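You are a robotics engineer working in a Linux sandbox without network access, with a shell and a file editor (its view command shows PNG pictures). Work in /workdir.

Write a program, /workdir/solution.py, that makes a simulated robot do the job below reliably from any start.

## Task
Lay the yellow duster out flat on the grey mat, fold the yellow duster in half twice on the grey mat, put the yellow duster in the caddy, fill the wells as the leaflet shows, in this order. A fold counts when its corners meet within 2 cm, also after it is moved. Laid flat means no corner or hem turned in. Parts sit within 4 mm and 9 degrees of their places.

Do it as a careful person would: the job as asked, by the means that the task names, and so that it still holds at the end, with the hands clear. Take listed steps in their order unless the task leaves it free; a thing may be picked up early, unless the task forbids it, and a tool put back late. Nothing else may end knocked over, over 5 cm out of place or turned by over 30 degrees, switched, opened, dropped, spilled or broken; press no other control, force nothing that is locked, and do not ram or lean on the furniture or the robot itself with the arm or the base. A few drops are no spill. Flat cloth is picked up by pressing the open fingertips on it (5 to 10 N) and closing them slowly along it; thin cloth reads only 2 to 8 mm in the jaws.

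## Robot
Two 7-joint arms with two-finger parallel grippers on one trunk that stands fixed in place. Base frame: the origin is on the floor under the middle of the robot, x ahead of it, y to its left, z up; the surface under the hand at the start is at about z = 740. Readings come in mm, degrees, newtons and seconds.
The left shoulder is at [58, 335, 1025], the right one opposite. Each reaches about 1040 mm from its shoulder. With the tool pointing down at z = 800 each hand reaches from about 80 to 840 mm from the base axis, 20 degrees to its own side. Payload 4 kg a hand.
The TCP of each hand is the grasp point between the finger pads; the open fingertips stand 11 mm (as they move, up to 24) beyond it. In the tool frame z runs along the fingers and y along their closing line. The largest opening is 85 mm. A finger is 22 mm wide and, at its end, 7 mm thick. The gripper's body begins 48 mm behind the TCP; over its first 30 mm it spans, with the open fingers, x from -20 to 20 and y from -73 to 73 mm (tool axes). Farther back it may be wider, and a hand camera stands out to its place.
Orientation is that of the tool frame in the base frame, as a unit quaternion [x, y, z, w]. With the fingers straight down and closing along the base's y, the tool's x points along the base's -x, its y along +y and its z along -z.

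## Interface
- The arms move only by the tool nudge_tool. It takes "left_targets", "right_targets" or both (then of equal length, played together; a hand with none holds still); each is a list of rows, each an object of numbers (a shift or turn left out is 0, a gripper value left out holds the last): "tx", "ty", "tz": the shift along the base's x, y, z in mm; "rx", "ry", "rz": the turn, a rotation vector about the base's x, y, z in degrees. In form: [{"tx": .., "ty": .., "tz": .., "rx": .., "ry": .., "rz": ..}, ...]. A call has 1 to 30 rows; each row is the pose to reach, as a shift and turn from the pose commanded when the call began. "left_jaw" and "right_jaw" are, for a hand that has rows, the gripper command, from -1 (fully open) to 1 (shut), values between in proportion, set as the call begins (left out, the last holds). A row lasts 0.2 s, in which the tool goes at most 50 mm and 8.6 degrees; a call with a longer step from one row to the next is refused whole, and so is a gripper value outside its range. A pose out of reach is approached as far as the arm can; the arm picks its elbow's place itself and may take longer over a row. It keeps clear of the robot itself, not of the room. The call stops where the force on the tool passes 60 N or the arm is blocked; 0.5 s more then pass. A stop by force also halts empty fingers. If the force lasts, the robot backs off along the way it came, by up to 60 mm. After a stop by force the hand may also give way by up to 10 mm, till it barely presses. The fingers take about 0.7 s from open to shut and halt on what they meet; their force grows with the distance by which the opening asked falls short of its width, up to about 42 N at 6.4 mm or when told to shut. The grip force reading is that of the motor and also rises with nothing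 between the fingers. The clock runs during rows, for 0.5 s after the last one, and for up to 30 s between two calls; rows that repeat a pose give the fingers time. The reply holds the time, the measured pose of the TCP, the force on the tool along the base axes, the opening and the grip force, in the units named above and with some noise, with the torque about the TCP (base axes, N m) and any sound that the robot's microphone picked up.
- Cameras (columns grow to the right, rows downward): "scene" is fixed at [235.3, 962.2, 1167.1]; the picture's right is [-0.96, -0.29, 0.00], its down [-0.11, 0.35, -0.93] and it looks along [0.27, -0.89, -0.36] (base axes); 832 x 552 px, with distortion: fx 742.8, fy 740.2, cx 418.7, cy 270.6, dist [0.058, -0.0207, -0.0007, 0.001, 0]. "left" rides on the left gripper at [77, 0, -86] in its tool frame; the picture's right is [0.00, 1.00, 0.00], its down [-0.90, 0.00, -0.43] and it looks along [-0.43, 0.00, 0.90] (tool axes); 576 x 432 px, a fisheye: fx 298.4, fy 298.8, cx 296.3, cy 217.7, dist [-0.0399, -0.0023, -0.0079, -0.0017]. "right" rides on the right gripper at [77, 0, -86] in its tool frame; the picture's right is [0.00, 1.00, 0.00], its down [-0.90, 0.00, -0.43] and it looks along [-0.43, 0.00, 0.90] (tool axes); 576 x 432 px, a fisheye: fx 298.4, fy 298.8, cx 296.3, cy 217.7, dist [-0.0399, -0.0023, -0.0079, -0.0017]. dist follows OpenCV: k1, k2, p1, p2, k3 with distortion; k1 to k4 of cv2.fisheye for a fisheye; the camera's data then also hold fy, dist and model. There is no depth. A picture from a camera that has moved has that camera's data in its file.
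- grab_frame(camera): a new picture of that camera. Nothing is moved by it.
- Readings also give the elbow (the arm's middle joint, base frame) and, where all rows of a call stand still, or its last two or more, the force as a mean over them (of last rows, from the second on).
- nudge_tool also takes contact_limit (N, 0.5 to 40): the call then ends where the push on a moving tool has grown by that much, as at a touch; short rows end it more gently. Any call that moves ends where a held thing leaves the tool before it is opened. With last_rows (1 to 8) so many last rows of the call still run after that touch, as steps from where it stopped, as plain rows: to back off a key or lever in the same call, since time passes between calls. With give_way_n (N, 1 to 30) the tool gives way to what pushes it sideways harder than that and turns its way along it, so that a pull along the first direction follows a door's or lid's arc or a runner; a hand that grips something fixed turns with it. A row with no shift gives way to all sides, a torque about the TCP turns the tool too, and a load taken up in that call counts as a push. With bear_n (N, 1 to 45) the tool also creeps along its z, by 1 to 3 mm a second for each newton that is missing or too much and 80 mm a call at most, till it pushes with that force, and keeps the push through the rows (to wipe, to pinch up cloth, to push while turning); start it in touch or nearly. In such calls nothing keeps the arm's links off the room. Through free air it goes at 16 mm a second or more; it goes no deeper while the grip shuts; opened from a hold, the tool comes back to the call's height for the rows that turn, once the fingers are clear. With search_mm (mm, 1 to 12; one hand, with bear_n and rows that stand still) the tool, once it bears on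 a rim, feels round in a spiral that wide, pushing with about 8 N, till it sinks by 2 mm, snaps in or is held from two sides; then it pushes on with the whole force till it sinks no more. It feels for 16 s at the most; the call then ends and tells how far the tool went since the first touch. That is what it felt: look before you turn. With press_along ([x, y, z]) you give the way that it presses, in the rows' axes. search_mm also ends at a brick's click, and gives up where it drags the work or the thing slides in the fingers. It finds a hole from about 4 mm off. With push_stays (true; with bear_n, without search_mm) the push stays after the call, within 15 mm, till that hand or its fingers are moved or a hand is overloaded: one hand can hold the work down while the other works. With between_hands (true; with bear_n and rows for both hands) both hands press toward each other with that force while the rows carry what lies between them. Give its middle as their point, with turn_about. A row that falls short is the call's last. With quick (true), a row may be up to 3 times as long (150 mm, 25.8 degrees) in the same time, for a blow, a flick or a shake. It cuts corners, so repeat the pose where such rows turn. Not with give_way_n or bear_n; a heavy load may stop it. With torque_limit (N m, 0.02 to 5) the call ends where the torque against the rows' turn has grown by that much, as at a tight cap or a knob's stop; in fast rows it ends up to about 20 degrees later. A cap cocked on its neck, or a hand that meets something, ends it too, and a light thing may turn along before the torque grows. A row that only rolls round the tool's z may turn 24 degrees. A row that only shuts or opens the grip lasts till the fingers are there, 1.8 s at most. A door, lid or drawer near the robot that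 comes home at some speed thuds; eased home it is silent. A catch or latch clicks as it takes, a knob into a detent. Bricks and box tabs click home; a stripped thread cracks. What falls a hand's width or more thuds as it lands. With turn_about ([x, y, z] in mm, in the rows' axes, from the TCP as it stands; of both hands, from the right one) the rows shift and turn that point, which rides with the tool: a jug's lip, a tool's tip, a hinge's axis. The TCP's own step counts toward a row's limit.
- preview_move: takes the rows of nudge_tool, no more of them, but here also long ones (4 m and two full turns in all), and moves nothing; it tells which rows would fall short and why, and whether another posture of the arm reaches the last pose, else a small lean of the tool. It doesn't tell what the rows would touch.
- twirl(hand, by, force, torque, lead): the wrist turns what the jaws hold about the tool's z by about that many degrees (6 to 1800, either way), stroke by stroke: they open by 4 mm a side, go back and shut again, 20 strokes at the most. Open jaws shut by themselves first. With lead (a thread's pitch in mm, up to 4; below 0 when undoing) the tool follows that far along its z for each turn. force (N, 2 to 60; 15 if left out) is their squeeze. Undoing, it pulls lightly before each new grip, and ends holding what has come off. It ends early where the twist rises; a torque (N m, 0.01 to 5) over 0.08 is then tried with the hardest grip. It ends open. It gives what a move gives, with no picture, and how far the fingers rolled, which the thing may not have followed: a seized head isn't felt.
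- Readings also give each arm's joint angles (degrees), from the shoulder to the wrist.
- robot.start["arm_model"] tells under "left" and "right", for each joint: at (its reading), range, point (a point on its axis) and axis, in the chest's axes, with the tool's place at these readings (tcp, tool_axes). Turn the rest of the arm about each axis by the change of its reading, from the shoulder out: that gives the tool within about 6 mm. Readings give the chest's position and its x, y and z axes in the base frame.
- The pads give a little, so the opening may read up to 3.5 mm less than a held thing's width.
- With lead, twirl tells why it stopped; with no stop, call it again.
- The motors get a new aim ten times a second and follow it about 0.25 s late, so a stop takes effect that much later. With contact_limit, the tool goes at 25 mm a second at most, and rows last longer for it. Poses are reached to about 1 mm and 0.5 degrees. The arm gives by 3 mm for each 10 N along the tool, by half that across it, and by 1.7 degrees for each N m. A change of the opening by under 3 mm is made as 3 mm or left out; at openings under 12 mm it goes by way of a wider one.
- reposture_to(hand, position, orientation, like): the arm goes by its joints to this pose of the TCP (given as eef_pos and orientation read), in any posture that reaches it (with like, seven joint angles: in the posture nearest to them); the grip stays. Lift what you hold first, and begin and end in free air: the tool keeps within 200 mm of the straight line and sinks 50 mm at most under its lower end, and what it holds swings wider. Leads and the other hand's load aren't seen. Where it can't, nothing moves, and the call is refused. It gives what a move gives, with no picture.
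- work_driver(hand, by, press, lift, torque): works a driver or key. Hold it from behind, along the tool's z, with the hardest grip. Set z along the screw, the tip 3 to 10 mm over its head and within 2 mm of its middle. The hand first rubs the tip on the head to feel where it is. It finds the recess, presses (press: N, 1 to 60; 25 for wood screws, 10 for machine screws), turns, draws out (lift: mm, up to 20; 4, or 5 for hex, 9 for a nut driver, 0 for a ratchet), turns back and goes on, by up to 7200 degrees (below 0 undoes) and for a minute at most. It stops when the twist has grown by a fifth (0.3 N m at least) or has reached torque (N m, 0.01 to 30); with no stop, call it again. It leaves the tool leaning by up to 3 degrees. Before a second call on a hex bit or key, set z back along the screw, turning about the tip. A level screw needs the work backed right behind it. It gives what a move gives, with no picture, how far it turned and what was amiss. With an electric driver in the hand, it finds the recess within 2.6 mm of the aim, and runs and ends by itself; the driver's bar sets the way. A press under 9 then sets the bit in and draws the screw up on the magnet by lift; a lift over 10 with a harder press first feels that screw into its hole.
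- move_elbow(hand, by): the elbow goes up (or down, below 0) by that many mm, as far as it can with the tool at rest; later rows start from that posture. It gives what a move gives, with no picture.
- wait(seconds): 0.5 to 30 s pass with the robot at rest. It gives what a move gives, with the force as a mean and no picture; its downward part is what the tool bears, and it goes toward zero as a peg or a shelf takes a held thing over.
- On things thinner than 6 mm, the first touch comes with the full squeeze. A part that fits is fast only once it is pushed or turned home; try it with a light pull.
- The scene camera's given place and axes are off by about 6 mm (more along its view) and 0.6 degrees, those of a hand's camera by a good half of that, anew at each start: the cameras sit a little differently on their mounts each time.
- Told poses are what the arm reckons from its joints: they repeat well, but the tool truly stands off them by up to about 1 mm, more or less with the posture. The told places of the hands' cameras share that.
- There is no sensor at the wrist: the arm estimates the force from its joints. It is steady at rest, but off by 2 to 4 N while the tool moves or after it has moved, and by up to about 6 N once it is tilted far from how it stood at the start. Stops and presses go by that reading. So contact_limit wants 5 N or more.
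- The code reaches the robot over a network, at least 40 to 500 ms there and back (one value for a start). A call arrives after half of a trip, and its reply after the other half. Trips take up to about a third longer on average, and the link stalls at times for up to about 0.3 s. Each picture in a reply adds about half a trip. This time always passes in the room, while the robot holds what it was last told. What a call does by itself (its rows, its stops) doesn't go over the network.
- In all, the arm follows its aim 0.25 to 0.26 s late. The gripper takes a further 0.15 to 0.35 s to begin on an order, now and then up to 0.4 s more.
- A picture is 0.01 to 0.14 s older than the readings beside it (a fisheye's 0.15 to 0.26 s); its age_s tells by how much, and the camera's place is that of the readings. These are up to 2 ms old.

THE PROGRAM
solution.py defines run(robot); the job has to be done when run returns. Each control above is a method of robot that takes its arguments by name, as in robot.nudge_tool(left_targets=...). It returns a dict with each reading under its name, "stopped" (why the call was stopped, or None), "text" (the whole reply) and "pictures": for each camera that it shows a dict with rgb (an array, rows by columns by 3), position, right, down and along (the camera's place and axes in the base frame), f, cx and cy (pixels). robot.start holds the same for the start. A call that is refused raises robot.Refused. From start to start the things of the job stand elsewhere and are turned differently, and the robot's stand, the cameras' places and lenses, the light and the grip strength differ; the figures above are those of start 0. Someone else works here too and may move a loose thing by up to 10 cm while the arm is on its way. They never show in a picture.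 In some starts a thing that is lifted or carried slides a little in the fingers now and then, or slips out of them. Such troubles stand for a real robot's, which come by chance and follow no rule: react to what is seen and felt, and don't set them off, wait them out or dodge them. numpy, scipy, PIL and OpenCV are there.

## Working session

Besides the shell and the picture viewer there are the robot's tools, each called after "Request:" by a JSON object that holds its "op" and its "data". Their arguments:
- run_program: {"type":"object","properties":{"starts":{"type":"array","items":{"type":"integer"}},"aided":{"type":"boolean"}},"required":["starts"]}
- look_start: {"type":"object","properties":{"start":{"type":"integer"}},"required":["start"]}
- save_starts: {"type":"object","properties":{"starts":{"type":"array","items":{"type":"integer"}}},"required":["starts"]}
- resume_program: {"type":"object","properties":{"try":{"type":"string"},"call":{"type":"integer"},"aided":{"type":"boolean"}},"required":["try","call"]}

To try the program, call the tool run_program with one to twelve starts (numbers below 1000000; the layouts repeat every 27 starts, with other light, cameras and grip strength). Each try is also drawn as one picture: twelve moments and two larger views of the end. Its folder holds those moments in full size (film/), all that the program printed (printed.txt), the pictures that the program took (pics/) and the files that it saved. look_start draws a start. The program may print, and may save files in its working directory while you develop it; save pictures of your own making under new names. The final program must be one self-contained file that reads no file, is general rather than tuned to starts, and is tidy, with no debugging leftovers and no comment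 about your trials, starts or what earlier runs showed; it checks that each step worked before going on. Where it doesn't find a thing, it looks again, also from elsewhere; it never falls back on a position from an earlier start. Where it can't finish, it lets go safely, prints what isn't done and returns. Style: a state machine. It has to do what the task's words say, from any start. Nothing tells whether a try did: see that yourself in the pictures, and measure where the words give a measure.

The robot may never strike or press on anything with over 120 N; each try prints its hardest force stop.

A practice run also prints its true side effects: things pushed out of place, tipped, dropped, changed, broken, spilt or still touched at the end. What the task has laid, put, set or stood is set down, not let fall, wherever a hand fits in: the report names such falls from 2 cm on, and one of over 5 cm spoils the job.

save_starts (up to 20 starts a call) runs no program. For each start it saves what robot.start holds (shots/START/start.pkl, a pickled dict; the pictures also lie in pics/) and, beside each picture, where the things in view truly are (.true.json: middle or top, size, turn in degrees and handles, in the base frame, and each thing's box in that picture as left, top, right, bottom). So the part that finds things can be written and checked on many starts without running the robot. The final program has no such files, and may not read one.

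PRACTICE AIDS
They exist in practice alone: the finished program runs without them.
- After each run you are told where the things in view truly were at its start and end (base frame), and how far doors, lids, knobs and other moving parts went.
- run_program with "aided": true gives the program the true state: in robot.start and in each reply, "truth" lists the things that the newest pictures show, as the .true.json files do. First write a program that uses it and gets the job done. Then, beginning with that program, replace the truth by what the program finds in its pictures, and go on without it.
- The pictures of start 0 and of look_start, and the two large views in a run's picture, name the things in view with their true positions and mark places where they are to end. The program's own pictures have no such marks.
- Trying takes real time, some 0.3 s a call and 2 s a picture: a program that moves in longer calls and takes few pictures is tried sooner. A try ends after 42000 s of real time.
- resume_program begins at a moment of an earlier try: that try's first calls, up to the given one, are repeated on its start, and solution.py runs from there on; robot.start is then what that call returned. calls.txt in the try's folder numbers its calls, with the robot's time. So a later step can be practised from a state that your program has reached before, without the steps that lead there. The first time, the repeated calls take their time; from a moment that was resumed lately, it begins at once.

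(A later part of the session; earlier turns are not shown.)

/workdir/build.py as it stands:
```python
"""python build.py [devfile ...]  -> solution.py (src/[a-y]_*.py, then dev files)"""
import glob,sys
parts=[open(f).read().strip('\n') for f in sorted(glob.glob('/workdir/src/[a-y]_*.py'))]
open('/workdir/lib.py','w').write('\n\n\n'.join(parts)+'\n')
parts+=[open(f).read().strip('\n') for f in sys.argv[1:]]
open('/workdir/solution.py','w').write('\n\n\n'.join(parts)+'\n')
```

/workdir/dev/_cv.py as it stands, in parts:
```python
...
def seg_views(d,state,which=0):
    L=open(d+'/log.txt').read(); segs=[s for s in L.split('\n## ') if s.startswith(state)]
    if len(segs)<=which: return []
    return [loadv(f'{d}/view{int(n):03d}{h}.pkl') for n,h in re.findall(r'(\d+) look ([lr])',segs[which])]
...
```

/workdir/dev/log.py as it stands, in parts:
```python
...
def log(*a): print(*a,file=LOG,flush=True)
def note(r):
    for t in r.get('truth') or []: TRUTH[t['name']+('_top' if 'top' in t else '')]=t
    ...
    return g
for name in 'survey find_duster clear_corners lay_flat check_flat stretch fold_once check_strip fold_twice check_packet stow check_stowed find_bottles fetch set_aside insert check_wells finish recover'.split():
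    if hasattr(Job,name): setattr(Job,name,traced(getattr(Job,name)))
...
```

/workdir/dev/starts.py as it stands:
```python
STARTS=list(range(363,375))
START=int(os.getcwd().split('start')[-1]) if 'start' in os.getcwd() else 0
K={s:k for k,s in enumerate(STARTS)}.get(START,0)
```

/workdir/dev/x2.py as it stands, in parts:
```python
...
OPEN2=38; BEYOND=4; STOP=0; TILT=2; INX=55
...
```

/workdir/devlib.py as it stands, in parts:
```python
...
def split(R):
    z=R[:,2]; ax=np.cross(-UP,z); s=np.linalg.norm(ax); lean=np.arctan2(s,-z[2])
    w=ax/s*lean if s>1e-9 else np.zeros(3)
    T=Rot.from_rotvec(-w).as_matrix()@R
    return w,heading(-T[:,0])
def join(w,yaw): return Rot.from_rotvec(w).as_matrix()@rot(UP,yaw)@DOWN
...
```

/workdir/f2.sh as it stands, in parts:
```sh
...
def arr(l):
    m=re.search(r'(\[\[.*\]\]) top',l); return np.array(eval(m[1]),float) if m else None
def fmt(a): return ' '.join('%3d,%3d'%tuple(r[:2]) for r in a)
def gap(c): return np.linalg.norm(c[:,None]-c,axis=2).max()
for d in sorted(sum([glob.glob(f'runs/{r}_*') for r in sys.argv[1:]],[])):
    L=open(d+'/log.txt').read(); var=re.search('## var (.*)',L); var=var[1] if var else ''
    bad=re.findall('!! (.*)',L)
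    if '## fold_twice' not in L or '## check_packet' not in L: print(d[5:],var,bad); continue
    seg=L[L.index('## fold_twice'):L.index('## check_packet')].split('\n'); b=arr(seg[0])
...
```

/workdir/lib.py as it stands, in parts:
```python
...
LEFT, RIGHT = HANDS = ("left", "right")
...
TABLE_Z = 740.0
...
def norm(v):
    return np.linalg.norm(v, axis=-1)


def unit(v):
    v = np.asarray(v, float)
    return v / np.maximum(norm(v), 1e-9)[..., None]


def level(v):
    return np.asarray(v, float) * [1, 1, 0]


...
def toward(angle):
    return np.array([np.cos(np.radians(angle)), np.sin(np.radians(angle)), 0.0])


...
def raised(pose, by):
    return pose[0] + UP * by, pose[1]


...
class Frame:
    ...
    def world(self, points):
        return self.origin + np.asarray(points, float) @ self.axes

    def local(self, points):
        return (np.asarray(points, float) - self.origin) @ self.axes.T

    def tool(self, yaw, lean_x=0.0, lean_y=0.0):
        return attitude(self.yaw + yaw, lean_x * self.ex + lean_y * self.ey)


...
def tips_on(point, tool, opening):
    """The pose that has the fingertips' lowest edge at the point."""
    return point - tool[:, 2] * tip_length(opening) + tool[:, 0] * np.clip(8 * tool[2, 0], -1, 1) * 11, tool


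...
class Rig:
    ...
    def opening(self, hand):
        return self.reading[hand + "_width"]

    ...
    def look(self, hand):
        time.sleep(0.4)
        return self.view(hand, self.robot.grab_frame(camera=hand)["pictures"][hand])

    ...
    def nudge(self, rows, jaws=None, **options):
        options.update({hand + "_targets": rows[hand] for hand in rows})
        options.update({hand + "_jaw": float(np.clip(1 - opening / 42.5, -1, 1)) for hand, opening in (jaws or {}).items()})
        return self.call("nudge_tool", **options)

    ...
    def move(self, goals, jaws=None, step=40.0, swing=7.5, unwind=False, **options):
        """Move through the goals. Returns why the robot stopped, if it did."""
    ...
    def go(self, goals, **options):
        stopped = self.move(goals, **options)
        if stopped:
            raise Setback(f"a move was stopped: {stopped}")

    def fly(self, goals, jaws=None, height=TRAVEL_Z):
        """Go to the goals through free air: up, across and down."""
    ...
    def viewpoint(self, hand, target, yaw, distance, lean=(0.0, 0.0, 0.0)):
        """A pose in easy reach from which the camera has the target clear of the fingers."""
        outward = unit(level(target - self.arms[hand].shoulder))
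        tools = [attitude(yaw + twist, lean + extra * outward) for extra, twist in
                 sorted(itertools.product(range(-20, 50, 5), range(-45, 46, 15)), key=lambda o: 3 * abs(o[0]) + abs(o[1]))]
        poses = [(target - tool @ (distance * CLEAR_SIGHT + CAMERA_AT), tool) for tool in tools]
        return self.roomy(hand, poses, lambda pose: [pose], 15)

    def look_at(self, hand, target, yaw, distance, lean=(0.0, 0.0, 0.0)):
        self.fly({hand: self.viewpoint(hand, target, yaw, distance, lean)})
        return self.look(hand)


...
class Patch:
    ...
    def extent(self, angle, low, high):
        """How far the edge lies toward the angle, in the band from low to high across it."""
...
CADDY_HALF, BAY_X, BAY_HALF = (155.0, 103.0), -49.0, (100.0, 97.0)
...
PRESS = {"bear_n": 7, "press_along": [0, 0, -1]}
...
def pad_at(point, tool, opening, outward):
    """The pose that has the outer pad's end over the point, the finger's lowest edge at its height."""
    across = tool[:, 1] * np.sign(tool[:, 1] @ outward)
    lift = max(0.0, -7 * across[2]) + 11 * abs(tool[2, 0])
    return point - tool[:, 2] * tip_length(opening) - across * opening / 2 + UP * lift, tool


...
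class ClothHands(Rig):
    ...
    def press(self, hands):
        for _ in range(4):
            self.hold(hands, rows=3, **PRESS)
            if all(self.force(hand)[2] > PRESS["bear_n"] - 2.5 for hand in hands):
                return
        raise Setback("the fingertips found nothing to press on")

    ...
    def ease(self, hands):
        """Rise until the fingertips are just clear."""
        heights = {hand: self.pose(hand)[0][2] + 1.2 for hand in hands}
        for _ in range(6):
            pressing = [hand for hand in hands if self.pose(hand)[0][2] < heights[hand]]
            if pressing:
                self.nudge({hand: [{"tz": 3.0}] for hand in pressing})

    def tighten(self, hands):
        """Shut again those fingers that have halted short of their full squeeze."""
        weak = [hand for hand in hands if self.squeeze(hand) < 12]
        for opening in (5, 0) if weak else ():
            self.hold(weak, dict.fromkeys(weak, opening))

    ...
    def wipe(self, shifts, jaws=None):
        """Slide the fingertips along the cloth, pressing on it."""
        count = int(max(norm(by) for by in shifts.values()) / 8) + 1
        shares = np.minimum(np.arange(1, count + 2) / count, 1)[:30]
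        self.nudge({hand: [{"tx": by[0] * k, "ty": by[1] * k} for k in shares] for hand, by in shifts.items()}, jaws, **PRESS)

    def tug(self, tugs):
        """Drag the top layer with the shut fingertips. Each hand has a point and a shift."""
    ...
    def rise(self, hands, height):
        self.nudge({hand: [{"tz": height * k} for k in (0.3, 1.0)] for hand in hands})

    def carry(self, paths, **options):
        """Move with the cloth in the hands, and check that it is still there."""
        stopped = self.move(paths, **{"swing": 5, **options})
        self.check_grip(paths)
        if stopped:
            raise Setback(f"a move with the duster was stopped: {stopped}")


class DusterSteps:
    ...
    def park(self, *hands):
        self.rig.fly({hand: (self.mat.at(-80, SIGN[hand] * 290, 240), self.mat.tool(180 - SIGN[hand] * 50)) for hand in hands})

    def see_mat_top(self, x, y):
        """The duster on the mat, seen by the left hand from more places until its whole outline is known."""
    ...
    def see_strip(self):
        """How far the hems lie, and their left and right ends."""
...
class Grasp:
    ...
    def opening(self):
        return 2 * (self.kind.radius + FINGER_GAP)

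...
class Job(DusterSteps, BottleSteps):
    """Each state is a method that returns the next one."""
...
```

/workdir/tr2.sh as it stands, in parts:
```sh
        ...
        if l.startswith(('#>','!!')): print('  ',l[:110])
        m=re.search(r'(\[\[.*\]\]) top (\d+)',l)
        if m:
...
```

View /workdir/v/a.png

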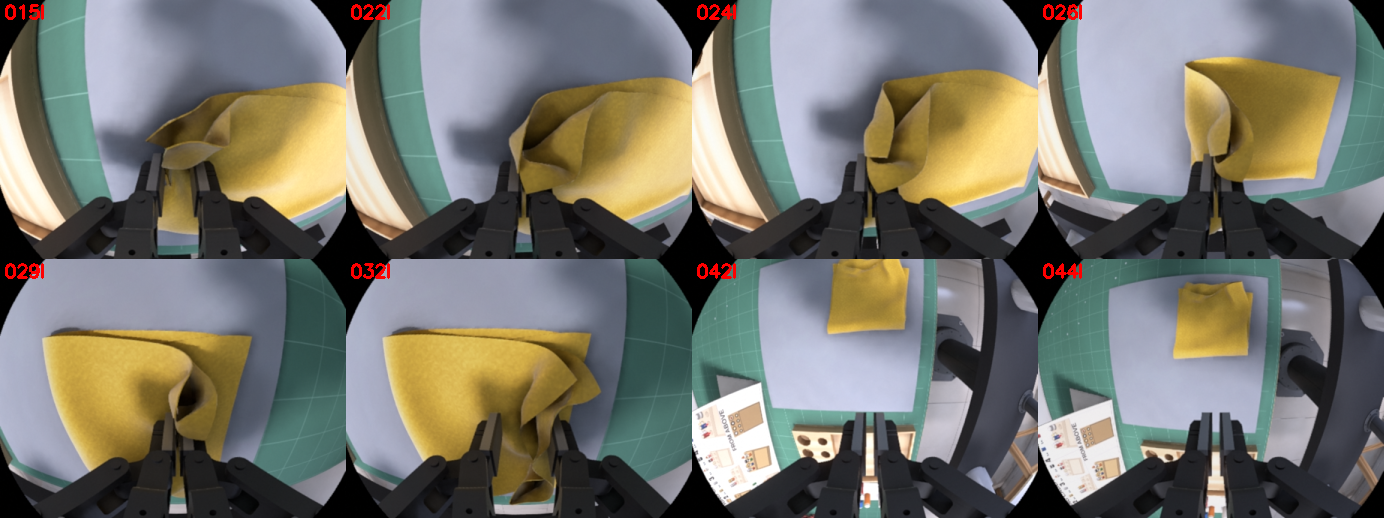

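```bash
cd /workdir && cat > dev/x6.py <<'E'
# experiment: one-handed second fold, truth-guided tugs
def TC(self): return self.mat.local(TRUTH['yellow duster']['own_corners'])
def slanted(self,hand,point,angle,lean=40,distance=140):
    way=toward(self.mat.yaw+angle)
    return self.rig.viewpoint(hand,self.mat.world(point),self.mat.yaw+180+angle,distance,-lean*way)
def check_strip(self):
    hem,left,right=self.see_strip(); mat,rig=self.mat,self.rig
    for rnd in range(3):
        rig.fly({LEFT:slanted(self,LEFT,[hem,left,2],45),RIGHT:slanted(self,RIGHT,[hem,right,2],-45)},{LEFT:0,RIGHT:0})
        rig.look(LEFT); rig.look(RIGHT)
        c=TC(self); want={LEFT:-level(c[1]-c[2]),RIGHT:-level(c[0]-c[3])}
        dy=(want[LEFT][1]+want[RIGHT][1])/2-5
        self.note('want',want[LEFT].round(),want[RIGHT].round())
        if rnd==2 or abs(dy)<4 and max(abs(want[LEFT][0]),abs(want[RIGHT][0]))<6: break
        by={h:np.array([want[h][0],dy,0]) for h in HANDS}
        rig.tug({h:(mat.at(hem-65,y,3),(by[h]+1.3*unit(by[h]))@mat.axes) for h,y in ((LEFT,c[1][1]-35),(RIGHT,c[0][1]+35))})
    return self.fold_twice
def pinch2(self, places, opening, steps, drift):
    self.go({h:[raised(p,z) for z in (20,1)] for h,p in places.items()}); self.press(places)
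    last=opening
    for gap in [*np.linspace(opening, 13, steps + 1)[1:], 0]:
        by=drift*(last-max(gap,2))/2; last=gap
        self.nudge({h:[{"tx":by[0]*k,"ty":by[1]*k} for k in ((0,1) if gap else (0,0.5,1))] for h in places}, dict.fromkeys(places,gap), **PRESS)
    self.ease(places); self.tighten(places)
def fold_twice(self):
    hem,left,right=self.see_strip()
    rig,mat,patch=self.rig,self.mat,self.duster
    x0,x1=(patch.extent(0,y-15,y+15)-INX for y in (left-25,right+25))
    left,right=patch.extent(90,x0-8,x0+8),-patch.extent(270,x1-8,x1+8)
    self.note("xs",x0,x1,left,right)
    place=pad_at(mat.at(x0,left+BEYOND,0),mat.tool(180,0,-TILT),OPEN2,mat.ey)
    rig.fly({LEFT:raised(place,40)},{LEFT:OPEN2})
    pinch2(rig,{LEFT:place},OPEN2,4,-mat.ey)
    rig.look(LEFT); self.note('grip',rig.opening(LEFT))
    flap=OPEN2-BEYOND; y0=left-flap; y1=right+flap+STOP
    def path(*steps):
        return {LEFT:[tips_on(mat.at(np.interp(y,[y1,y0],[x1,x0]),y,z),mat.tool(180,0,lean),0) for y,z,lean in steps]}
    rig.carry(path((y0-10,30,-TILT),(y0-50,68,0),((y0+y1)/2,82,0),(y1+50,60,0),(y1+15,30,0),(y1,DROP,0)),step=10); rig.look(LEFT)
    rig.move(path((y1-16,DROP,0)),{LEFT:38},step=4)
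    rig.move(path((y1-60,DROP,0)),step=6); rig.look(LEFT)
    for _ in range(2): rig.move(path((y1-64,80,0)),step=15)
    return self.check_packet
def rub(self,point,by,opening=30):
    rig,mat=self.rig,self.mat; hand=RIGHT; tool=mat.tool(135)
    pose=tips_on(mat.world(point),tool,opening)
    rig.fly({hand:raised(pose,30)},{hand:opening},TABLE_Z+70); rig.go({hand:raised(pose,2)}); rig.press([hand]); rig.wipe({hand:by@mat.axes}); rig.rise([hand],30)
def check_packet(self):
    self.duster=patch=self.see_mat_top(-75,-60); rig=self.rig; mat=self.mat
    self.note("packet",np.round(patch.size),round(patch.yaw))
    corner=patch.corner(-45); self.park(LEFT)
    for rnd in range(3):
        rig.fly({RIGHT:slanted(self,RIGHT,corner+[-10,10,2],-45)},{RIGHT:0},TABLE_Z+70); rig.look(RIGHT); c=TC(self)
        by=level(c[0]+c[3]-c[1]-c[2])/2+[-1,-2,0]
        if norm(by)<5 or rnd==2: break
        by=by*1.15+1.3*unit(by); self.note('tug',by.round())
        rub(self,np.array([c[1:3,0].min()-27,c[1:3,1].max()+27,7]),by)
    self.duster=self.see_mat_top(-75,-60)
    return self.stow
def check_stowed(self):
    self.rig.look_at(LEFT,self.caddy.at(BAY_X,0),90,300)
Job.check_strip,Job.fold_twice,Job.check_packet,Job.check_stowed=map(traced,(check_strip,fold_twice,check_packet,check_stowed))
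Job.peek=lambda self:None
BEYOND=4; STOP=4; TILT=2; INX=(35,55,75)[K%3]; OPEN2=(38,28)[K//3%2]; DROP=(12,20)[K//6]
log('## var',INX,OPEN2,DROP)
E
sed -i 's/range(363,375)/range(375,387)/' dev/starts.py; python build.py dev/log.py dev/starts.py dev/x6.py
cat > f3.sh <<'E'
#!/bin/bash
# f3.sh RUN : one line a start: corners c0 c1 c2 relative to c3 at the strip, the packet, after the tugs and at the end
python - "$@" <<'P'
import glob,re,sys,numpy as np
def arr(l):
    m=re.search(r'(\[\[.*\]\]) top',l); return np.array(eval(m[1]),float) if m else None
def fmt(a): return ' '.join('%3d,%3d'%tuple(r[:2]) for r in a)
def gap(c): return np.linalg.norm(c[:,None]-c,axis=2).max()
def one(c): return fmt((c-c[3])[:3])+' =%2d'%gap(c)
for d in sorted(sum([glob.glob(f'runs/{r}_*') for r in sys.argv[1:]],[])):
    L=open(d+'/log.txt').read(); var=re.search('## var (.*)',L); var=var[1] if var else ''
    bad=re.findall('!! (.*)',L); out=[d[5:8],d[-3:],var]
    def at(s): return L[L.index('## '+s):].split('\n')
    if '## fold_twice' in L: b=arr(at('fold_twice')[0]); out+=['|',fmt([b[0]-b[3],b[1]-b[2]]),'w'+''.join(re.findall('#> grip (.*)',L))]
    if '## check_packet' in L: l=next(l for l in at('check_packet') if ' look ' in l); out+=['|',one(arr(l)),'h'+re.search(r'top (\d+)',l)[1]]
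    if '## stow' in L: l=at('stow')[0]; out+=['| %dt'%L.count('#> tug'),one(arr(l)),'h'+re.search(r'top (\d+)',l)[1]]
    if '## check_stowed' in L: out+=['|',one(arr(next(l for l in at('check_stowed') if ' look ' in l)))]
    print(*out,*bad)
P
E
chmod +x f3.sh
```

```text
(no output)
```

Request:
{"op": "run_program", "data": {"starts": [375,376,377,378,379,380,381,382,383,384,385,386], "aided": true}}

```text
start 375: the program ran to its end; ended at 332 s after 172 calls; force stops 0; side effects: none; picture: runs/097_start375/film.png
truly, at the start (base frame, mm): yellow duster middle [580.0, -333.0, 741.0], its own corners [[796.0, -381.0, 741.0], [632.0, -127.0, 746.0], [374.0, -287.0, 741.0], [536.0, -499.0, 769.0]], 100% lying open; grey mat top [502.0, 1.0, 744.0], turned -89.0 degrees; caddy top [447.0, 313.0, 746.0], turned -92.0 degrees; caddy middle [496.0, 312.0, 755.0], turned -92.0 degrees; silver paint bottle middle [402.0, 532.0, 783.0], turned 97.0 degrees; gold paint bottle middle [596.0, 593.0, 783.0], turned -41.0 degrees; black paint bottle middle [432.0, 487.0, 783.0], turned 25.0 degrees; white glue bottle middle [382.0, 658.0, 757.0], turned -165.0 degrees; red paint dauber middle [590.0, 451.0, 770.0], turned 144.0 degrees; blue paint dauber middle [457.0, 626.0, 751.0], turned 12.0 degrees; green paint dauber middle [504.0, 441.0, 751.0], turned -144.0 degrees; orange paint dauber middle [477.0, 514.0, 776.0], turned 53.0 degrees; bottle board middle [510.0, 541.0, 743.0], turned -78.0 degrees; grey mat middle [502.0, 1.0, 742.0], turned -89.0 degrees; caddy leaflet middle [816.0, 351.0, 873.0], turned -88.0 degrees
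truly, at the end (base frame, mm): yellow duster middle [445.0, 326.0, 751.0], its own corners [[521.0, 259.0, 747.0], [511.0, 245.0, 762.0], [513.0, 266.0, 760.0], [493.0, 255.0, 747.0]], 27% lying open; grey mat top [502.0, 1.0, 744.0], turned -89.0 degrees; caddy top [447.0, 314.0, 746.0], turned -92.0 degrees; caddy middle [496.0, 312.0, 755.0], turned -92.0 degrees; silver paint bottle middle [402.0, 532.0, 783.0], turned 97.0 degrees; gold paint bottle middle [596.0, 593.0, 783.0], turned -41.0 degrees; black paint bottle middle [432.0, 487.0, 783.0], turned 25.0 degrees; white glue bottle middle [382.0, 658.0, 757.0], turned -165.0 degrees; red paint dauber middle [590.0, 451.0, 770.0], turned 144.0 degrees; blue paint dauber middle [457.0, 626.0, 751.0], turned 12.0 degrees; green paint dauber middle [504.0, 441.0, 751.0], turned -143.0 degrees; orange paint dauber middle [477.0, 514.0, 776.0], turned 53.0 degrees; bottle board middle [510.0, 541.0, 743.0], turned -78.0 degrees; grey mat middle [502.0, 1.0, 742.0], turned -89.0 degrees; caddy leaflet middle [816.0, 351.0, 873.0], turned -88.0 degrees

start 376: the program ran to its end; ended at 342 s after 175 calls; force stops 0; side effects: none; picture: runs/097_start376/film.png
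truly, at the start (base frame, mm): yellow duster middle [707.0, -308.0, 741.0], its own corners [[927.0, -333.0, 741.0], [737.0, -97.0, 743.0], [498.0, -284.0, 741.0], [687.0, -499.0, 765.0]], 100% lying open; grey mat top [545.0, -1.0, 744.0], turned -91.0 degrees; caddy top [473.0, 314.0, 746.0], turned -92.0 degrees; caddy middle [522.0, 312.0, 755.0], turned -92.0 degrees; silver paint bottle middle [568.0, 494.0, 783.0], turned -87.0 degrees; gold paint bottle middle [720.0, 540.0, 755.0], turned 92.0 degrees; black paint bottle middle [570.0, 546.0, 783.0], turned -2.0 degrees; white glue bottle middle [646.0, 474.0, 792.0], turned -123.0 degrees; red paint dauber middle [464.0, 620.0, 751.0], turned -176.0 degrees; blue paint dauber middle [372.0, 488.0, 770.0], turned 78.0 degrees; green paint dauber middle [480.0, 433.0, 768.0], turned 178.0 degrees; orange paint dauber middle [645.0, 626.0, 751.0], turned -176.0 degrees; grey mat middle [545.0, -1.0, 742.0], turned -91.0 degrees; bottle board middle [531.0, 524.0, 743.0], turned -87.0 degrees
truly, at the end (base frame, mm): yellow duster middle [467.0, 326.0, 751.0], its own corners [[539.0, 250.0, 747.0], [533.0, 251.0, 757.0], [535.0, 263.0, 760.0], [530.0, 253.0, 747.0]], 26% lying open; grey mat top [545.0, -1.0, 744.0], turned -91.0 degrees; caddy top [473.0, 314.0, 746.0], turned -92.0 degrees; caddy middle [522.0, 312.0, 755.0], turned -92.0 degrees; silver paint bottle middle [568.0, 494.0, 783.0], turned -87.0 degrees; gold paint bottle middle [720.0, 540.0, 755.0], turned 92.0 degrees; black paint bottle middle [570.0, 546.0, 783.0], turned -2.0 degrees; white glue bottle middle [646.0, 474.0, 792.0], turned -123.0 degrees; red paint dauber middle [464.0, 620.0, 751.0], turned -176.0 degrees; blue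 paint dauber middle [372.0, 488.0, 770.0], turned 78.0 degrees; green paint dauber middle [476.0, 433.0, 768.0], turned -180.0 degrees; orange paint dauber middle [645.0, 626.0, 751.0], turned -176.0 degrees; bottle board middle [531.0, 524.0, 743.0], turned -87.0 degrees; grey mat middle [545.0, -1.0, 742.0], turned -91.0 degrees; caddy leaflet middle [850.0, 279.0, 873.0], turned -89.0 degrees

start 377: the program ran to its end; ended at 366 s after 184 calls; force stops 0; side effects: none; picture: runs/097_start377/film.png
truly, at the start (base frame, mm): yellow duster middle [759.0, -430.0, 741.0], its own corners [[909.0, -593.0, 740.0], [921.0, -291.0, 742.0], [618.0, -273.0, 745.0], [606.0, -575.0, 741.0]], 100% lying open; grey mat top [544.0, -118.0, 744.0], turned -92.0 degrees; caddy top [467.0, 214.0, 746.0], turned -93.0 degrees; caddy middle [516.0, 212.0, 755.0], turned -93.0 degrees; silver paint bottle middle [574.0, 425.0, 783.0], turned 177.0 degrees; gold paint bottle middle [643.0, 483.0, 783.0], turned 122.0 degrees; black paint bottle middle [526.0, 419.0, 783.0], turned 74.0 degrees; white glue bottle middle [647.0, 400.0, 792.0], turned -121.0 degrees; red paint dauber middle [443.0, 482.0, 776.0], turned -163.0 degrees; blue paint dauber middle [548.0, 344.0, 751.0], turned -176.0 degrees; green paint dauber middle [390.0, 426.0, 776.0], turned -105.0 degrees; orange paint dauber middle [547.0, 488.0, 776.0], turned 114.0 degrees; grey mat middle [544.0, -118.0, 742.0], turned -92.0 degrees; bottle board middle [515.0, 438.0, 743.0], turned -88.0 degrees
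truly, at the end (base frame, mm): yellow duster middle [464.0, 224.0, 749.0], its own corners [[535.0, 143.0, 748.0], [529.0, 149.0, 749.0], [527.0, 152.0, 759.0], [526.0, 147.0, 747.0]], 27% lying open; grey mat top [544.0, -118.0, 744.0], turned -92.0 degrees; caddy top [467.0, 214.0, 746.0], turned -93.0 degrees; caddy middle [516.0, 212.0, 755.0], turned -93.0 degrees; silver paint bottle middle [574.0, 425.0, 783.0], turned 177.0 degrees; gold paint bottle middle [643.0, 483.0, 783.0], turned 122.0 degrees; black paint bottle middle [526.0, 419.0, 783.0], turned 74.0 degrees; white glue bottle middle [647.0, 400.0, 792.0], turned -121.0 degrees; red paint dauber middle [443.0, 483.0, 776.0], turned -163.0 degrees; blue paint dauber middle [548.0, 344.0, 751.0], turned -177.0 degrees; green paint dauber middle [390.0, 426.0, 776.0], turned -105.0 degrees; orange paint dauber middle [547.0, 488.0, 776.0], turned 114.0 degrees; bottle board middle [515.0, 438.0, 743.0], turned -88.0 degrees; grey mat middle [544.0, -118.0, 742.0], turned -92.0 degrees; caddy leaflet middle [869.0, 203.0, 873.0], turned -91.0 degrees

start 378: the program ran to its end; ended at 267 s after 147 calls; force stops 0; side effects: sk cloth is still touched; picture: runs/097_start378/film.png
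truly, at the start (base frame, mm): yellow duster middle [739.0, -464.0, 741.0], its own corners [[927.0, -582.0, 741.0], [858.0, -287.0, 742.0], [562.0, -350.0, 744.0], [630.0, -644.0, 738.0]], 100% lying open; grey mat top [545.0, -169.0, 744.0], turned -91.0 degrees; caddy top [466.0, 158.0, 746.0], turned -89.0 degrees; caddy middle [515.0, 159.0, 755.0], turned -89.0 degrees; silver paint bottle middle [384.0, 324.0, 783.0], turned 54.0 degrees; gold paint bottle middle [563.0, 388.0, 783.0], turned -92.0 degrees; black paint bottle middle [565.0, 322.0, 783.0], turned 179.0 degrees; white glue bottle middle [426.0, 380.0, 792.0], turned -155.0 degrees; red paint dauber middle [505.0, 299.0, 776.0], turned -138.0 degrees; blue paint dauber middle [513.0, 457.0, 751.0], turned 176.0 degrees; green paint dauber middle [411.0, 445.0, 770.0], turned -172.0 degrees; orange paint dauber middle [483.0, 378.0, 776.0], turned -108.0 degrees; grey mat middle [545.0, -169.0, 742.0], turned -91.0 degrees; bottle board middle [523.0, 361.0, 743.0], turned -93.0 degrees; caddy leaflet middle [871.0, 126.0, 873.0], turned -99.0 degrees
truly, at the end (base frame, mm): yellow duster middle [482.0, -206.0, 751.0], its own corners [[547.0, -325.0, 745.0], [519.0, -254.0, 804.0], [566.0, -72.0, 757.0], [542.0, -315.0, 745.0]], 38% lying open; grey mat top [545.0, -169.0, 744.0], turned -91.0 degrees; caddy top [466.0, 158.0, 746.0], turned -89.0 degrees; caddy middle [515.0, 159.0, 755.0], turned -89.0 degrees; silver paint bottle middle [384.0, 324.0, 783.0], turned 54.0 degrees; gold paint bottle middle [563.0, 388.0, 783.0], turned -92.0 degrees; black paint bottle middle [565.0, 322.0, 783.0], turned 179.0 degrees; white glue bottle middle [426.0, 380.0, 792.0], turned -155.0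 degrees; red paint dauber middle [505.0, 299.0, 776.0], turned -138.0 degrees; blue paint dauber middle [513.0, 457.0, 751.0], turned 176.0 degrees; green paint dauber middle [411.0, 445.0, 770.0], turned -172.0 degrees; orange paint dauber middle [483.0, 378.0, 776.0], turned -108.0 degrees; grey mat middle [545.0, -169.0, 742.0], turned -91.0 degrees
fold_twice: a move with the duster was stopped: out of reach

start 379: the program ran to its end; ended at 362 s after 184 calls; force stops 0; side effects: sk cloth is still touched; picture: runs/097_start379/film.png
truly, at the start (base frame, mm): yellow duster middle [610.0, -315.0, 741.0], its own corners [[811.0, -407.0, 741.0], [704.0, -124.0, 742.0], [419.0, -227.0, 741.0], [527.0, -496.0, 724.0]], 100% lying open; grey mat top [445.0, -8.0, 744.0], turned -94.0 degrees; caddy top [381.0, 320.0, 746.0], turned -90.0 degrees; caddy middle [430.0, 320.0, 755.0], turned -90.0 degrees; silver paint bottle middle [367.0, 637.0, 755.0], turned 178.0 degrees; gold paint bottle middle [548.0, 549.0, 783.0], turned -95.0 degrees; black paint bottle middle [460.0, 585.0, 783.0], turned 9.0 degrees; white glue bottle middle [543.0, 485.0, 792.0], turned -95.0 degrees; red paint dauber middle [366.0, 445.0, 766.0], turned -9.0 degrees; blue paint dauber middle [396.0, 503.0, 776.0], turned 39.0 degrees; green paint dauber middle [268.0, 599.0, 751.0], turned 86.0 degrees; orange paint dauber middle [386.0, 561.0, 776.0], turned -119.0 degrees; grey mat middle [445.0, -8.0, 742.0], turned -94.0 degrees; bottle board middle [441.0, 526.0, 743.0], turned -95.0 degrees; caddy leaflet middle [762.0, 304.0, 873.0], turned -89.0 degrees; red painting t-shirt middle [669.0, 887.0, 772.0], its own corners (two of the hem,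 then the upper outer ends) [[664.0, 966.0, 741.0], [674.0, 894.0, 741.0], [571.0, 838.0, 741.0], [746.0, 942.0, 741.0]], the middle of its top edge [647.0, 804.0, 745.0], 21% lying open
truly, at the end (base frame, mm): yellow duster middle [366.0, -174.0, 751.0], its own corners [[458.0, -253.0, 741.0], [436.0, -243.0, 743.0], [427.0, -56.0, 773.0], [448.0, -239.0, 741.0]], 30% lying open; grey mat top [445.0, -9.0, 744.0], turned -94.0 degrees; caddy top [381.0, 320.0, 746.0], turned -90.0 degrees; caddy middle [430.0, 320.0, 755.0], turned -90.0 degrees; silver paint bottle middle [367.0, 637.0, 755.0], turned 178.0 degrees; gold paint bottle middle [548.0, 549.0, 783.0], turned -95.0 degrees; black paint bottle middle [460.0, 585.0, 783.0], turned 9.0 degrees; white glue bottle middle [543.0, 485.0, 792.0], turned -95.0 degrees; red paint dauber middle [366.0, 445.0, 766.0], turned -9.0 degrees; blue paint dauber middle [396.0, 503.0, 776.0], turned 39.0 degrees; green paint dauber middle [268.0, 599.0, 751.0], turned 86.0 degrees; orange paint dauber middle [386.0, 561.0, 776.0], turned -119.0 degrees; grey mat middle [445.0, -9.0, 742.0], turned -94.0 degrees
stow: the left hand does not hold the duster

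start 380: the program ran to its end; ended at 444 s after 194 calls; force stops 0; side effects: none; picture: runs/097_start380/film.png
truly, at the start (base frame, mm): yellow duster middle [649.0, -411.0, 741.0], its own corners [[855.0, -490.0, 741.0], [731.0, -215.0, 745.0], [453.0, -335.0, 741.0], [577.0, -594.0, 723.0]], 100% lying open; grey mat top [545.0, -109.0, 744.0], turned -89.0 degrees; caddy top [459.0, 209.0, 746.0], turned -90.0 degrees; caddy middle [508.0, 209.0, 755.0], turned -90.0 degrees; silver paint bottle middle [592.0, 531.0, 755.0], turned -2.0 degrees; gold paint bottle middle [659.0, 533.0, 755.0], turned -1.0 degrees; black paint bottle middle [522.0, 456.0, 783.0], turned 90.0 degrees; white glue bottle middle [667.0, 365.0, 792.0], turned -117.0 degrees; red paint dauber middle [717.0, 472.0, 751.0], turned -79.0 degrees; blue paint dauber middle [469.0, 439.0, 776.0], turned 22.0 degrees; green paint dauber middle [434.0, 388.0, 776.0], turned -89.0 degrees; orange paint dauber middle [363.0, 394.0, 751.0], turned -85.0 degrees; grey mat middle [545.0, -109.0, 742.0], turned -89.0 degrees; bottle board middle [538.0, 422.0, 743.0], turned -89.0 degrees; caddy leaflet middle [854.0, 225.0, 873.0], turned -89.0 degrees
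truly, at the end (base frame, mm): yellow duster middle [438.0, 208.0, 759.0], its own corners [[394.0, 87.0, 804.0], [434.0, 108.0, 799.0], [496.0, 218.0, 749.0], [476.0, 180.0, 747.0]], 30% lying open; grey mat top [545.0, -109.0, 744.0], turned -89.0 degrees; caddy top [459.0, 209.0, 746.0], turned -90.0 degrees; caddy middle [508.0, 209.0, 755.0], turned -90.0 degrees; silver paint bottle middle [592.0, 531.0, 755.0], turned -2.0 degrees; gold paint bottle middle [659.0, 533.0, 755.0], turned -1.0 degrees; black paint bottle middle [522.0, 456.0, 783.0], turned 90.0 degrees; white glue bottle middle [667.0, 365.0, 792.0], turned -117.0 degrees; red paint dauber middle [717.0, 472.0, 751.0], turned -79.0 degrees; blue paint dauber middle [469.0, 439.0, 776.0], turned 22.0 degrees; green paint dauber middle [434.0, 388.0, 776.0], turned -89.0 degrees; orange paint dauber middle [363.0, 394.0, 751.0], turned -85.0 degrees; bottle board middle [538.0, 422.0, 743.0], turned -89.0 degrees; grey mat middle [545.0, -109.0, 742.0], turned -89.0 degrees; caddy leaflet middle [854.0, 225.0, 873.0], turned -89.0 degrees

start 381: the program ran to its end; ended at 309 s after 163 calls; force stops 0; side effects: none; picture: runs/097_start381/film.png
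truly, at the start (base frame, mm): yellow duster middle [668.0, -355.0, 741.0], its own corners [[882.0, -410.0, 741.0], [727.0, -151.0, 742.0], [464.0, -300.0, 741.0], [616.0, -549.0, 727.0]], 100% lying open; grey mat top [488.0, -52.0, 744.0], turned -92.0 degrees; caddy top [438.0, 261.0, 746.0], turned -87.0 degrees; caddy middle [487.0, 264.0, 755.0], turned -87.0 degrees; silver paint bottle middle [381.0, 506.0, 783.0], turned -108.0 degrees; gold paint bottle middle [594.0, 572.0, 755.0], turned 179.0 degrees; black paint bottle middle [663.0, 438.0, 755.0], turned 93.0 degrees; white glue bottle middle [572.0, 455.0, 792.0], turned -84.0 degrees; red paint dauber middle [291.0, 506.0, 751.0], turned -89.0 degrees; blue paint dauber middle [506.0, 497.0, 776.0], turned -174.0 degrees; green paint dauber middle [305.0, 419.0, 751.0], turned 90.0 degrees; orange paint dauber middle [529.0, 586.0, 751.0], turned 178.0 degrees; grey mat middle [488.0, -52.0, 742.0], turned -92.0 degrees; bottle board middle [480.0, 470.0, 743.0], turned -90.0 degrees; caddy leaflet middle [822.0, 271.0, 873.0], turned -100.0 degrees
truly, at the end (base frame, mm): yellow duster middle [435.0, 275.0, 750.0], its own corners [[514.0, 203.0, 748.0], [489.0, 204.0, 759.0], [511.0, 221.0, 748.0], [501.0, 206.0, 747.0]], 26% lying open; grey mat top [489.0, -52.0, 744.0], turned -92.0 degrees; caddy top [438.0, 261.0, 746.0], turned -87.0 degrees; caddy middle [487.0, 264.0, 755.0], turned -87.0 degrees; silver paint bottle middle [381.0, 506.0, 783.0], turned -108.0 degrees; gold paint bottle middle [594.0, 572.0, 755.0], turned 179.0 degrees; black paint bottle middle [663.0, 438.0, 755.0], turned 93.0 degrees; white glue bottle middle [572.0, 455.0, 792.0], turned -84.0 degrees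; red paint dauber middle [291.0, 506.0, 751.0], turned -89.0 degrees; blue paint dauber middle [506.0, 497.0, 776.0], turned -174.0 degrees; green paint dauber middle [305.0, 419.0, 751.0], turned 90.0 degrees; orange paint dauber middle [529.0, 586.0, 751.0], turned 178.0 degrees; bottle board middle [480.0, 470.0, 743.0], turned -90.0 degrees; grey mat middle [489.0, -52.0, 742.0], turned -92.0 degrees; caddy leaflet middle [822.0, 271.0, 873.0], turned -100.0 degrees

start 382: the program ran to its end; ended at 409 s after 191 calls; force stops 0; side effects: none; picture: runs/097_start382/film.png
truly, at the start (base frame, mm): yellow duster middle [841.0, -373.0, 740.0], its own corners [[994.0, -533.0, 741.0], [1001.0, -231.0, 742.0], [698.0, -218.0, 741.0], [691.0, -520.0, 741.0]], 100% lying open; grey mat top [635.0, -36.0, 744.0], turned -90.0 degrees; caddy top [581.0, 270.0, 746.0], turned -90.0 degrees; caddy middle [630.0, 270.0, 755.0], turned -90.0 degrees; silver paint bottle middle [824.0, 425.0, 755.0], turned 91.0 degrees; gold paint bottle middle [724.0, 511.0, 783.0], turned 77.0 degrees; black paint bottle middle [653.0, 533.0, 783.0], turned -126.0 degrees; white glue bottle middle [486.0, 496.0, 792.0], turned 146.0 degrees; red paint dauber middle [534.0, 386.0, 770.0], turned 103.0 degrees; blue paint dauber middle [526.0, 446.0, 776.0], turned 13.0 degrees; green paint dauber middle [452.0, 444.0, 751.0], turned -96.0 degrees; orange paint dauber middle [694.0, 387.0, 770.0], turned 22.0 degrees; grey mat middle [635.0, -36.0, 742.0], turned -90.0 degrees; bottle board middle [630.0, 470.0, 743.0], turned -90.0 degrees
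truly, at the end (base frame, mm): yellow duster middle [580.0, 276.0, 750.0], its own corners [[655.0, 198.0, 747.0], [641.0, 196.0, 753.0], [652.0, 211.0, 754.0], [643.0, 201.0, 747.0]], 26% lying open; grey mat top [635.0, -36.0, 744.0], turned -90.0 degrees; caddy top [581.0, 270.0, 746.0], turned -90.0 degrees; caddy middle [630.0, 270.0, 755.0], turned -90.0 degrees; silver paint bottle middle [824.0, 425.0, 755.0], turned 91.0 degrees; gold paint bottle middle [724.0, 511.0, 783.0], turned 77.0 degrees; black paint bottle middle [653.0, 533.0, 783.0], turned -126.0 degrees; white glue bottle middle [486.0, 496.0, 792.0], turned 146.0 degrees; red paint dauber middle [534.0, 386.0, 770.0], turned 103.0 degrees; blue paint dauber middle [526.0, 446.0, 776.0], turned 13.0 degrees; green paint dauber middle [452.0, 444.0, 751.0], turned -96.0 degrees; orange paint dauber middle [694.0, 387.0, 770.0], turned 22.0 degrees; bottle board middle [630.0, 470.0, 743.0], turned -90.0 degrees; grey mat middle [635.0, -36.0, 742.0], turned -90.0 degrees; caddy leaflet middle [950.0, 232.0, 873.0], turned -93.0 degrees

start 383: the program ran to its end; ended at 357 s after 182 calls; force stops 0; side effects: none; picture: runs/097_start383/film.png
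truly, at the start (base frame, mm): yellow duster middle [663.0, -317.0, 741.0], its own corners [[849.0, -437.0, 741.0], [784.0, -142.0, 742.0], [486.0, -201.0, 741.0], [551.0, -496.0, 737.0]], 100% lying open; grey mat top [533.0, -8.0, 744.0], turned -90.0 degrees; caddy top [499.0, 313.0, 746.0], turned -87.0 degrees; caddy middle [548.0, 316.0, 755.0], turned -87.0 degrees; silver paint bottle middle [499.0, 631.0, 755.0], turned -2.0 degrees; gold paint bottle middle [613.0, 535.0, 783.0], turned -123.0 degrees; black paint bottle middle [568.0, 466.0, 783.0], turned 18.0 degrees; white glue bottle middle [656.0, 466.0, 792.0], turned 77.0 degrees; red paint dauber middle [564.0, 521.0, 776.0], turned 51.0 degrees; blue paint dauber middle [422.0, 580.0, 776.0], turned 170.0 degrees; green paint dauber middle [491.0, 473.0, 776.0], turned 153.0 degrees; orange paint dauber middle [350.0, 482.0, 751.0], turned -84.0 degrees; bottle board middle [530.0, 520.0, 743.0], turned -90.0 degrees; grey mat middle [533.0, -8.0, 742.0], turned -90.0 degrees; caddy leaflet middle [830.0, 340.0, 873.0], turned -90.0 degrees
truly, at the end (base frame, mm): yellow duster middle [497.0, 324.0, 749.0], its own corners [[573.0, 249.0, 748.0], [567.0, 251.0, 749.0], [569.0, 261.0, 759.0], [566.0, 253.0, 747.0]], 27% lying open; grey mat top [533.0, -8.0, 744.0], turned -90.0 degrees; caddy top [499.0, 314.0, 746.0], turned -87.0 degrees; caddy middle [547.0, 317.0, 755.0], turned -87.0 degrees; silver paint bottle middle [499.0, 631.0, 755.0], turned -2.0 degrees; gold paint bottle middle [613.0, 535.0, 783.0], turned -123.0 degrees; black paint bottle middle [568.0, 466.0, 783.0], turned 18.0 degrees; white glue bottle middle [656.0, 466.0, 792.0], turned 77.0 degrees; red paint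 dauber middle [564.0, 521.0, 776.0], turned 51.0 degrees; blue paint dauber middle [422.0, 580.0, 776.0], turned 170.0 degrees; green paint dauber middle [491.0, 473.0, 776.0], turned 153.0 degrees; orange paint dauber middle [350.0, 482.0, 751.0], turned -84.0 degrees; bottle board middle [530.0, 520.0, 743.0], turned -90.0 degrees; caddy leaflet middle [830.0, 340.0, 873.0], turned -90.0 degrees; grey mat middle [533.0, -8.0, 742.0], turned -90.0 degrees

start 384: the program ran to its end; ended at 294 s after 127 calls; force stops 0; side effects: sk cloth is still touched; picture: runs/097_start384/film.png
truly, at the start (base frame, mm): yellow duster middle [724.0, -471.0, 740.0], its own corners [[910.0, -592.0, 741.0], [846.0, -296.0, 742.0], [548.0, -355.0, 741.0], [613.0, -649.0, 736.0]], 100% lying open; grey mat top [541.0, -152.0, 744.0], turned -87.0 degrees; caddy top [467.0, 170.0, 746.0], turned -92.0 degrees; caddy middle [516.0, 168.0, 755.0], turned -92.0 degrees; silver paint bottle middle [371.0, 411.0, 755.0], turned -93.0 degrees; gold paint bottle middle [651.0, 418.0, 783.0], turned -175.0 degrees; black paint bottle middle [549.0, 432.0, 783.0], turned -51.0 degrees; white glue bottle middle [650.0, 322.0, 792.0], turned 84.0 degrees; red paint dauber middle [376.0, 324.0, 751.0], turned -91.0 degrees; blue paint dauber middle [602.0, 330.0, 776.0], turned 96.0 degrees; green paint dauber middle [472.0, 345.0, 776.0], turned 34.0 degrees; orange paint dauber middle [459.0, 411.0, 776.0], turned 13.0 degrees; bottle board middle [560.0, 376.0, 743.0], turned -93.0 degrees; grey mat middle [541.0, -152.0, 742.0], turned -87.0 degrees; caddy leaflet middle [874.0, 185.0, 873.0], turned -94.0 degrees
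truly, at the end (base frame, mm): yellow duster middle [482.0, -216.0, 752.0], its own corners [[559.0, -300.0, 746.0], [541.0, -248.0, 797.0], [529.0, -233.0, 783.0], [552.0, -294.0, 745.0]], 27% lying open; grey mat top [542.0, -152.0, 744.0], turned -87.0 degrees; caddy top [467.0, 170.0, 746.0], turned -92.0 degrees; caddy middle [516.0, 168.0, 755.0], turned -92.0 degrees; silver paint bottle middle [371.0, 411.0, 755.0], turned -93.0 degrees; gold paint bottle middle [651.0, 418.0, 783.0], turned -175.0 degrees; black paint bottle middle [549.0, 432.0, 783.0], turned -51.0 degrees; white glue bottle middle [650.0, 322.0, 792.0], turned 84.0 degrees; red paint dauber middle [376.0, 324.0, 751.0], turned -91.0 degrees; blue paint dauber middle [602.0, 330.0, 776.0], turned 96.0 degrees; green paint dauber middle [472.0, 345.0, 776.0], turned 34.0 degrees; orange paint dauber middle [459.0, 411.0, 776.0], turned 13.0 degrees; grey mat middle [542.0, -152.0, 742.0], turned -87.0 degrees
fold_twice: a move with the duster was stopped: out of reach

start 385: the program ran to its end; ended at 386 s after 194 calls; force stops 0; side effects: none; picture: runs/097_start385/film.png
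truly, at the start (base frame, mm): yellow duster middle [687.0, -351.0, 741.0], its own corners [[878.0, -463.0, 741.0], [801.0, -171.0, 742.0], [506.0, -242.0, 741.0], [583.0, -535.0, 740.0]], 100% lying open; grey mat top [482.0, -50.0, 744.0], turned -92.0 degrees; caddy top [437.0, 276.0, 746.0], turned -91.0 degrees; caddy middle [486.0, 275.0, 755.0], turned -91.0 degrees; silver paint bottle middle [515.0, 438.0, 783.0], turned -90.0 degrees; gold paint bottle middle [584.0, 473.0, 783.0], turned -135.0 degrees; black paint bottle middle [482.0, 582.0, 755.0], turned -178.0 degrees; white glue bottle middle [464.0, 429.0, 792.0], turned 159.0 degrees; red paint dauber middle [337.0, 417.0, 776.0], turned -123.0 degrees; blue paint dauber middle [340.0, 508.0, 776.0], turned 118.0 degrees; green paint dauber middle [662.0, 419.0, 751.0], turned 90.0 degrees; orange paint dauber middle [402.0, 527.0, 776.0], turned 140.0 degrees; bottle board middle [480.0, 470.0, 743.0], turned -90.0 degrees; grey mat middle [482.0, -50.0, 742.0], turned -92.0 degrees; caddy leaflet middle [795.0, 300.0, 873.0], turned -88.0 degrees; red painting t-shirt middle [719.0, 837.0, 772.0], its own corners (two of the hem, then the upper outer ends) [[714.0, 916.0, 741.0], [724.0, 844.0, 741.0], [621.0, 788.0, 741.0], [796.0, 892.0, 741.0]], the middle of its top edge [697.0, 754.0, 745.0], 21% lying open
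truly, at the end (base frame, mm): yellow duster middle [447.0, 265.0, 754.0], its own corners [[504.0, 176.0, 772.0], [495.0, 178.0, 773.0], [536.0, 296.0, 748.0], [508.0, 178.0, 749.0]], 31% lying open; grey mat top [482.0, -50.0, 744.0], turned -92.0 degrees; caddy top [437.0, 276.0, 746.0], turned -91.0 degrees; caddy middle [486.0, 275.0, 755.0], turned -91.0 degrees; silver paint bottle middle [515.0, 438.0, 783.0], turned -90.0 degrees; gold paint bottle middle [584.0, 473.0, 783.0], turned -135.0 degrees; black paint bottle middle [482.0, 582.0, 755.0], turned -178.0 degrees; white glue bottle middle [464.0, 429.0, 792.0], turned 159.0 degrees; red paint dauber middle [337.0, 417.0, 776.0], turned -123.0 degrees; blue paint dauber middle [340.0, 508.0, 776.0], turned 118.0 degrees; green paint dauber middle [662.0, 419.0, 751.0], turned 90.0 degrees; orange paint dauber middle [402.0, 527.0, 776.0], turned 140.0 degrees; bottle board middle [480.0, 470.0, 743.0], turned -90.0 degrees; caddy leaflet middle [795.0, 300.0, 873.0], turned -88.0 degrees; grey mat middle [482.0, -50.0, 742.0], turned -92.0 degrees

start 386: the program ran to its end; ended at 367 s after 186 calls; force stops 0; side effects: none; picture: runs/097_start386/film.png
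truly, at the start (base frame, mm): yellow duster middle [806.0, -322.0, 741.0], its own corners [[1006.0, -413.0, 741.0], [899.0, -130.0, 742.0], [618.0, -243.0, 741.0], [726.0, -499.0, 765.0]], 100% lying open; grey mat top [632.0, -6.0, 744.0], turned -91.0 degrees; caddy top [561.0, 310.0, 746.0], turned -87.0 degrees; caddy middle [610.0, 313.0, 755.0], turned -87.0 degrees; silver paint bottle middle [665.0, 536.0, 783.0], turned -173.0 degrees; gold paint bottle middle [767.0, 496.0, 783.0], turned -158.0 degrees; black paint bottle middle [643.0, 587.0, 783.0], turned 135.0 degrees; white glue bottle middle [618.0, 492.0, 792.0], turned -92.0 degrees; red paint dauber middle [442.0, 541.0, 751.0], turned 89.0 degrees; blue paint dauber middle [574.0, 434.0, 751.0], turned -114.0 degrees; green paint dauber middle [720.0, 442.0, 766.0], turned -137.0 degrees; orange paint dauber middle [553.0, 528.0, 776.0], turned -152.0 degrees; grey mat middle [632.0, -6.0, 742.0], turned -91.0 degrees
truly, at the end (base frame, mm): yellow duster middle [546.0, 277.0, 760.0], its own corners [[549.0, 174.0, 757.0], [540.0, 146.0, 765.0], [635.0, 217.0, 769.0], [597.0, 295.0, 747.0]], 33% lying open; grey mat top [633.0, -6.0, 744.0], turned -91.0 degrees; caddy top [561.0, 310.0, 746.0], turned -87.0 degrees; caddy middle [610.0, 313.0, 755.0], turned -87.0 degrees; silver paint bottle middle [665.0, 536.0, 783.0], turned -173.0 degrees; gold paint bottle middle [767.0, 496.0, 783.0], turned -158.0 degrees; black paint bottle middle [643.0, 587.0, 783.0], turned 135.0 degrees; white glue bottle middle [618.0, 492.0, 792.0], turned -92.0 degrees; red paint dauber middle [442.0, 541.0, 751.0], turned 89.0 degrees; blue paint dauber middle [574.0, 434.0, 751.0], turned -114.0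 degrees; green paint dauber middle [720.0, 442.0, 766.0], turned -137.0 degrees; orange paint dauber middle [553.0, 528.0, 776.0], turned -152.0 degrees; bottle board middle [623.0, 524.0, 743.0], turned -87.0 degrees; grey mat middle [633.0, -6.0, 742.0], turned -91.0 degrees; caddy leaflet middle [973.0, 221.0, 873.0], turned -102.0 degrees
```

```bash
cd /workdir; ./f3.sh 097
```

```text
097 375 35 38 12 |   5,-10   4, -2 w2.7 |  25,  2  -5, 17  -3, 21 =40 h34 | 2t  26, -1  16,-17  17,  4 =26 h33 |  28,  3  18,-10  20, 11 =28
097 376 55 38 12 |   2, -4  -1, -3 w3.2 |   8, -2  -6, -7  -6, 10 =22 h35 | 1t   8, -2   1,-11   5,  5 =16 h31 |   9, -3   3, -2   5, 10 =18
097 377 75 38 12 |   0, -6   0, -5 w3.5 |   8, -2  -1,  0  -9,  1 =22 h20 | 1t   9, -3   4, -2   1,  1 =14 h22 |   9, -4   3,  2   0,  5 =16
097 378 35 28 12 |   3,  0  -1, -3 w1.5 fold_twice a move with the duster was stopped: out of reach
097 379 55 28 12 |   3,-10  -1, -2 w1.5 |   7, -8 -13,  7  44,194 =205 h31 | 2t  11,-14 -12, -5 -21,170 =186 h42 stow the left hand does not hold the duster
097 380 75 28 12 |   2, -9   0, -6 w1.8 |  13, -4 -42, 77  40,156 =162 h29 | 2t  -6,-62 -39,-22  48, 43 =118 h42 | -84,-91 -44,-71  21, 38 =175
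097 381 35 38 20 |   5, -7   2, -1 w2.9 |  10, -3 -24,-13   1,  5 =37 h37 | 1t  11, -3  -8,-10  19,  9 =34 h29 |  13, -3 -12, -3   9, 15 =29
097 382 55 38 20 |   3, -6   0, -6 w3.2 |  13, -2  -7, -7  -6,  9 =30 h39 | 2t  13, -2  -2,-10  12,  8 =22 h33 |  12, -3  -2, -5   9, 10 =18
097 383 75 38 20 |   1, -7  -1, -2 w3.2 |   6, -6  -1, -8  -3,  7 =21 h17 | 1t   6, -6  -1, -8   2,  4 =17 h17 |   7, -4   1, -2   3,  8 =16
097 384 35 28 20 |   5, -7  -1, -9 w7.0 fold_twice a move with the duster was stopped: out of reach
097 385 55 28 20 |  -2, -7  -1, -7 w1.6 |   0,-10  -7, -2  30,183 =195 h39 | 2t  -8,-20 -12,-16  23,137 =160 h43 |  -3, -2 -13, -1  25,119 =128
097 386 75 28 20 |   3,-13   5, -5 w1.5 |  29,  9 -20, 52   4,166 =166 h28 | 2t  26,-49  -5,-12  50, 40 =92 h40 | -47,-121 -55,-149  39,-77 =159
```

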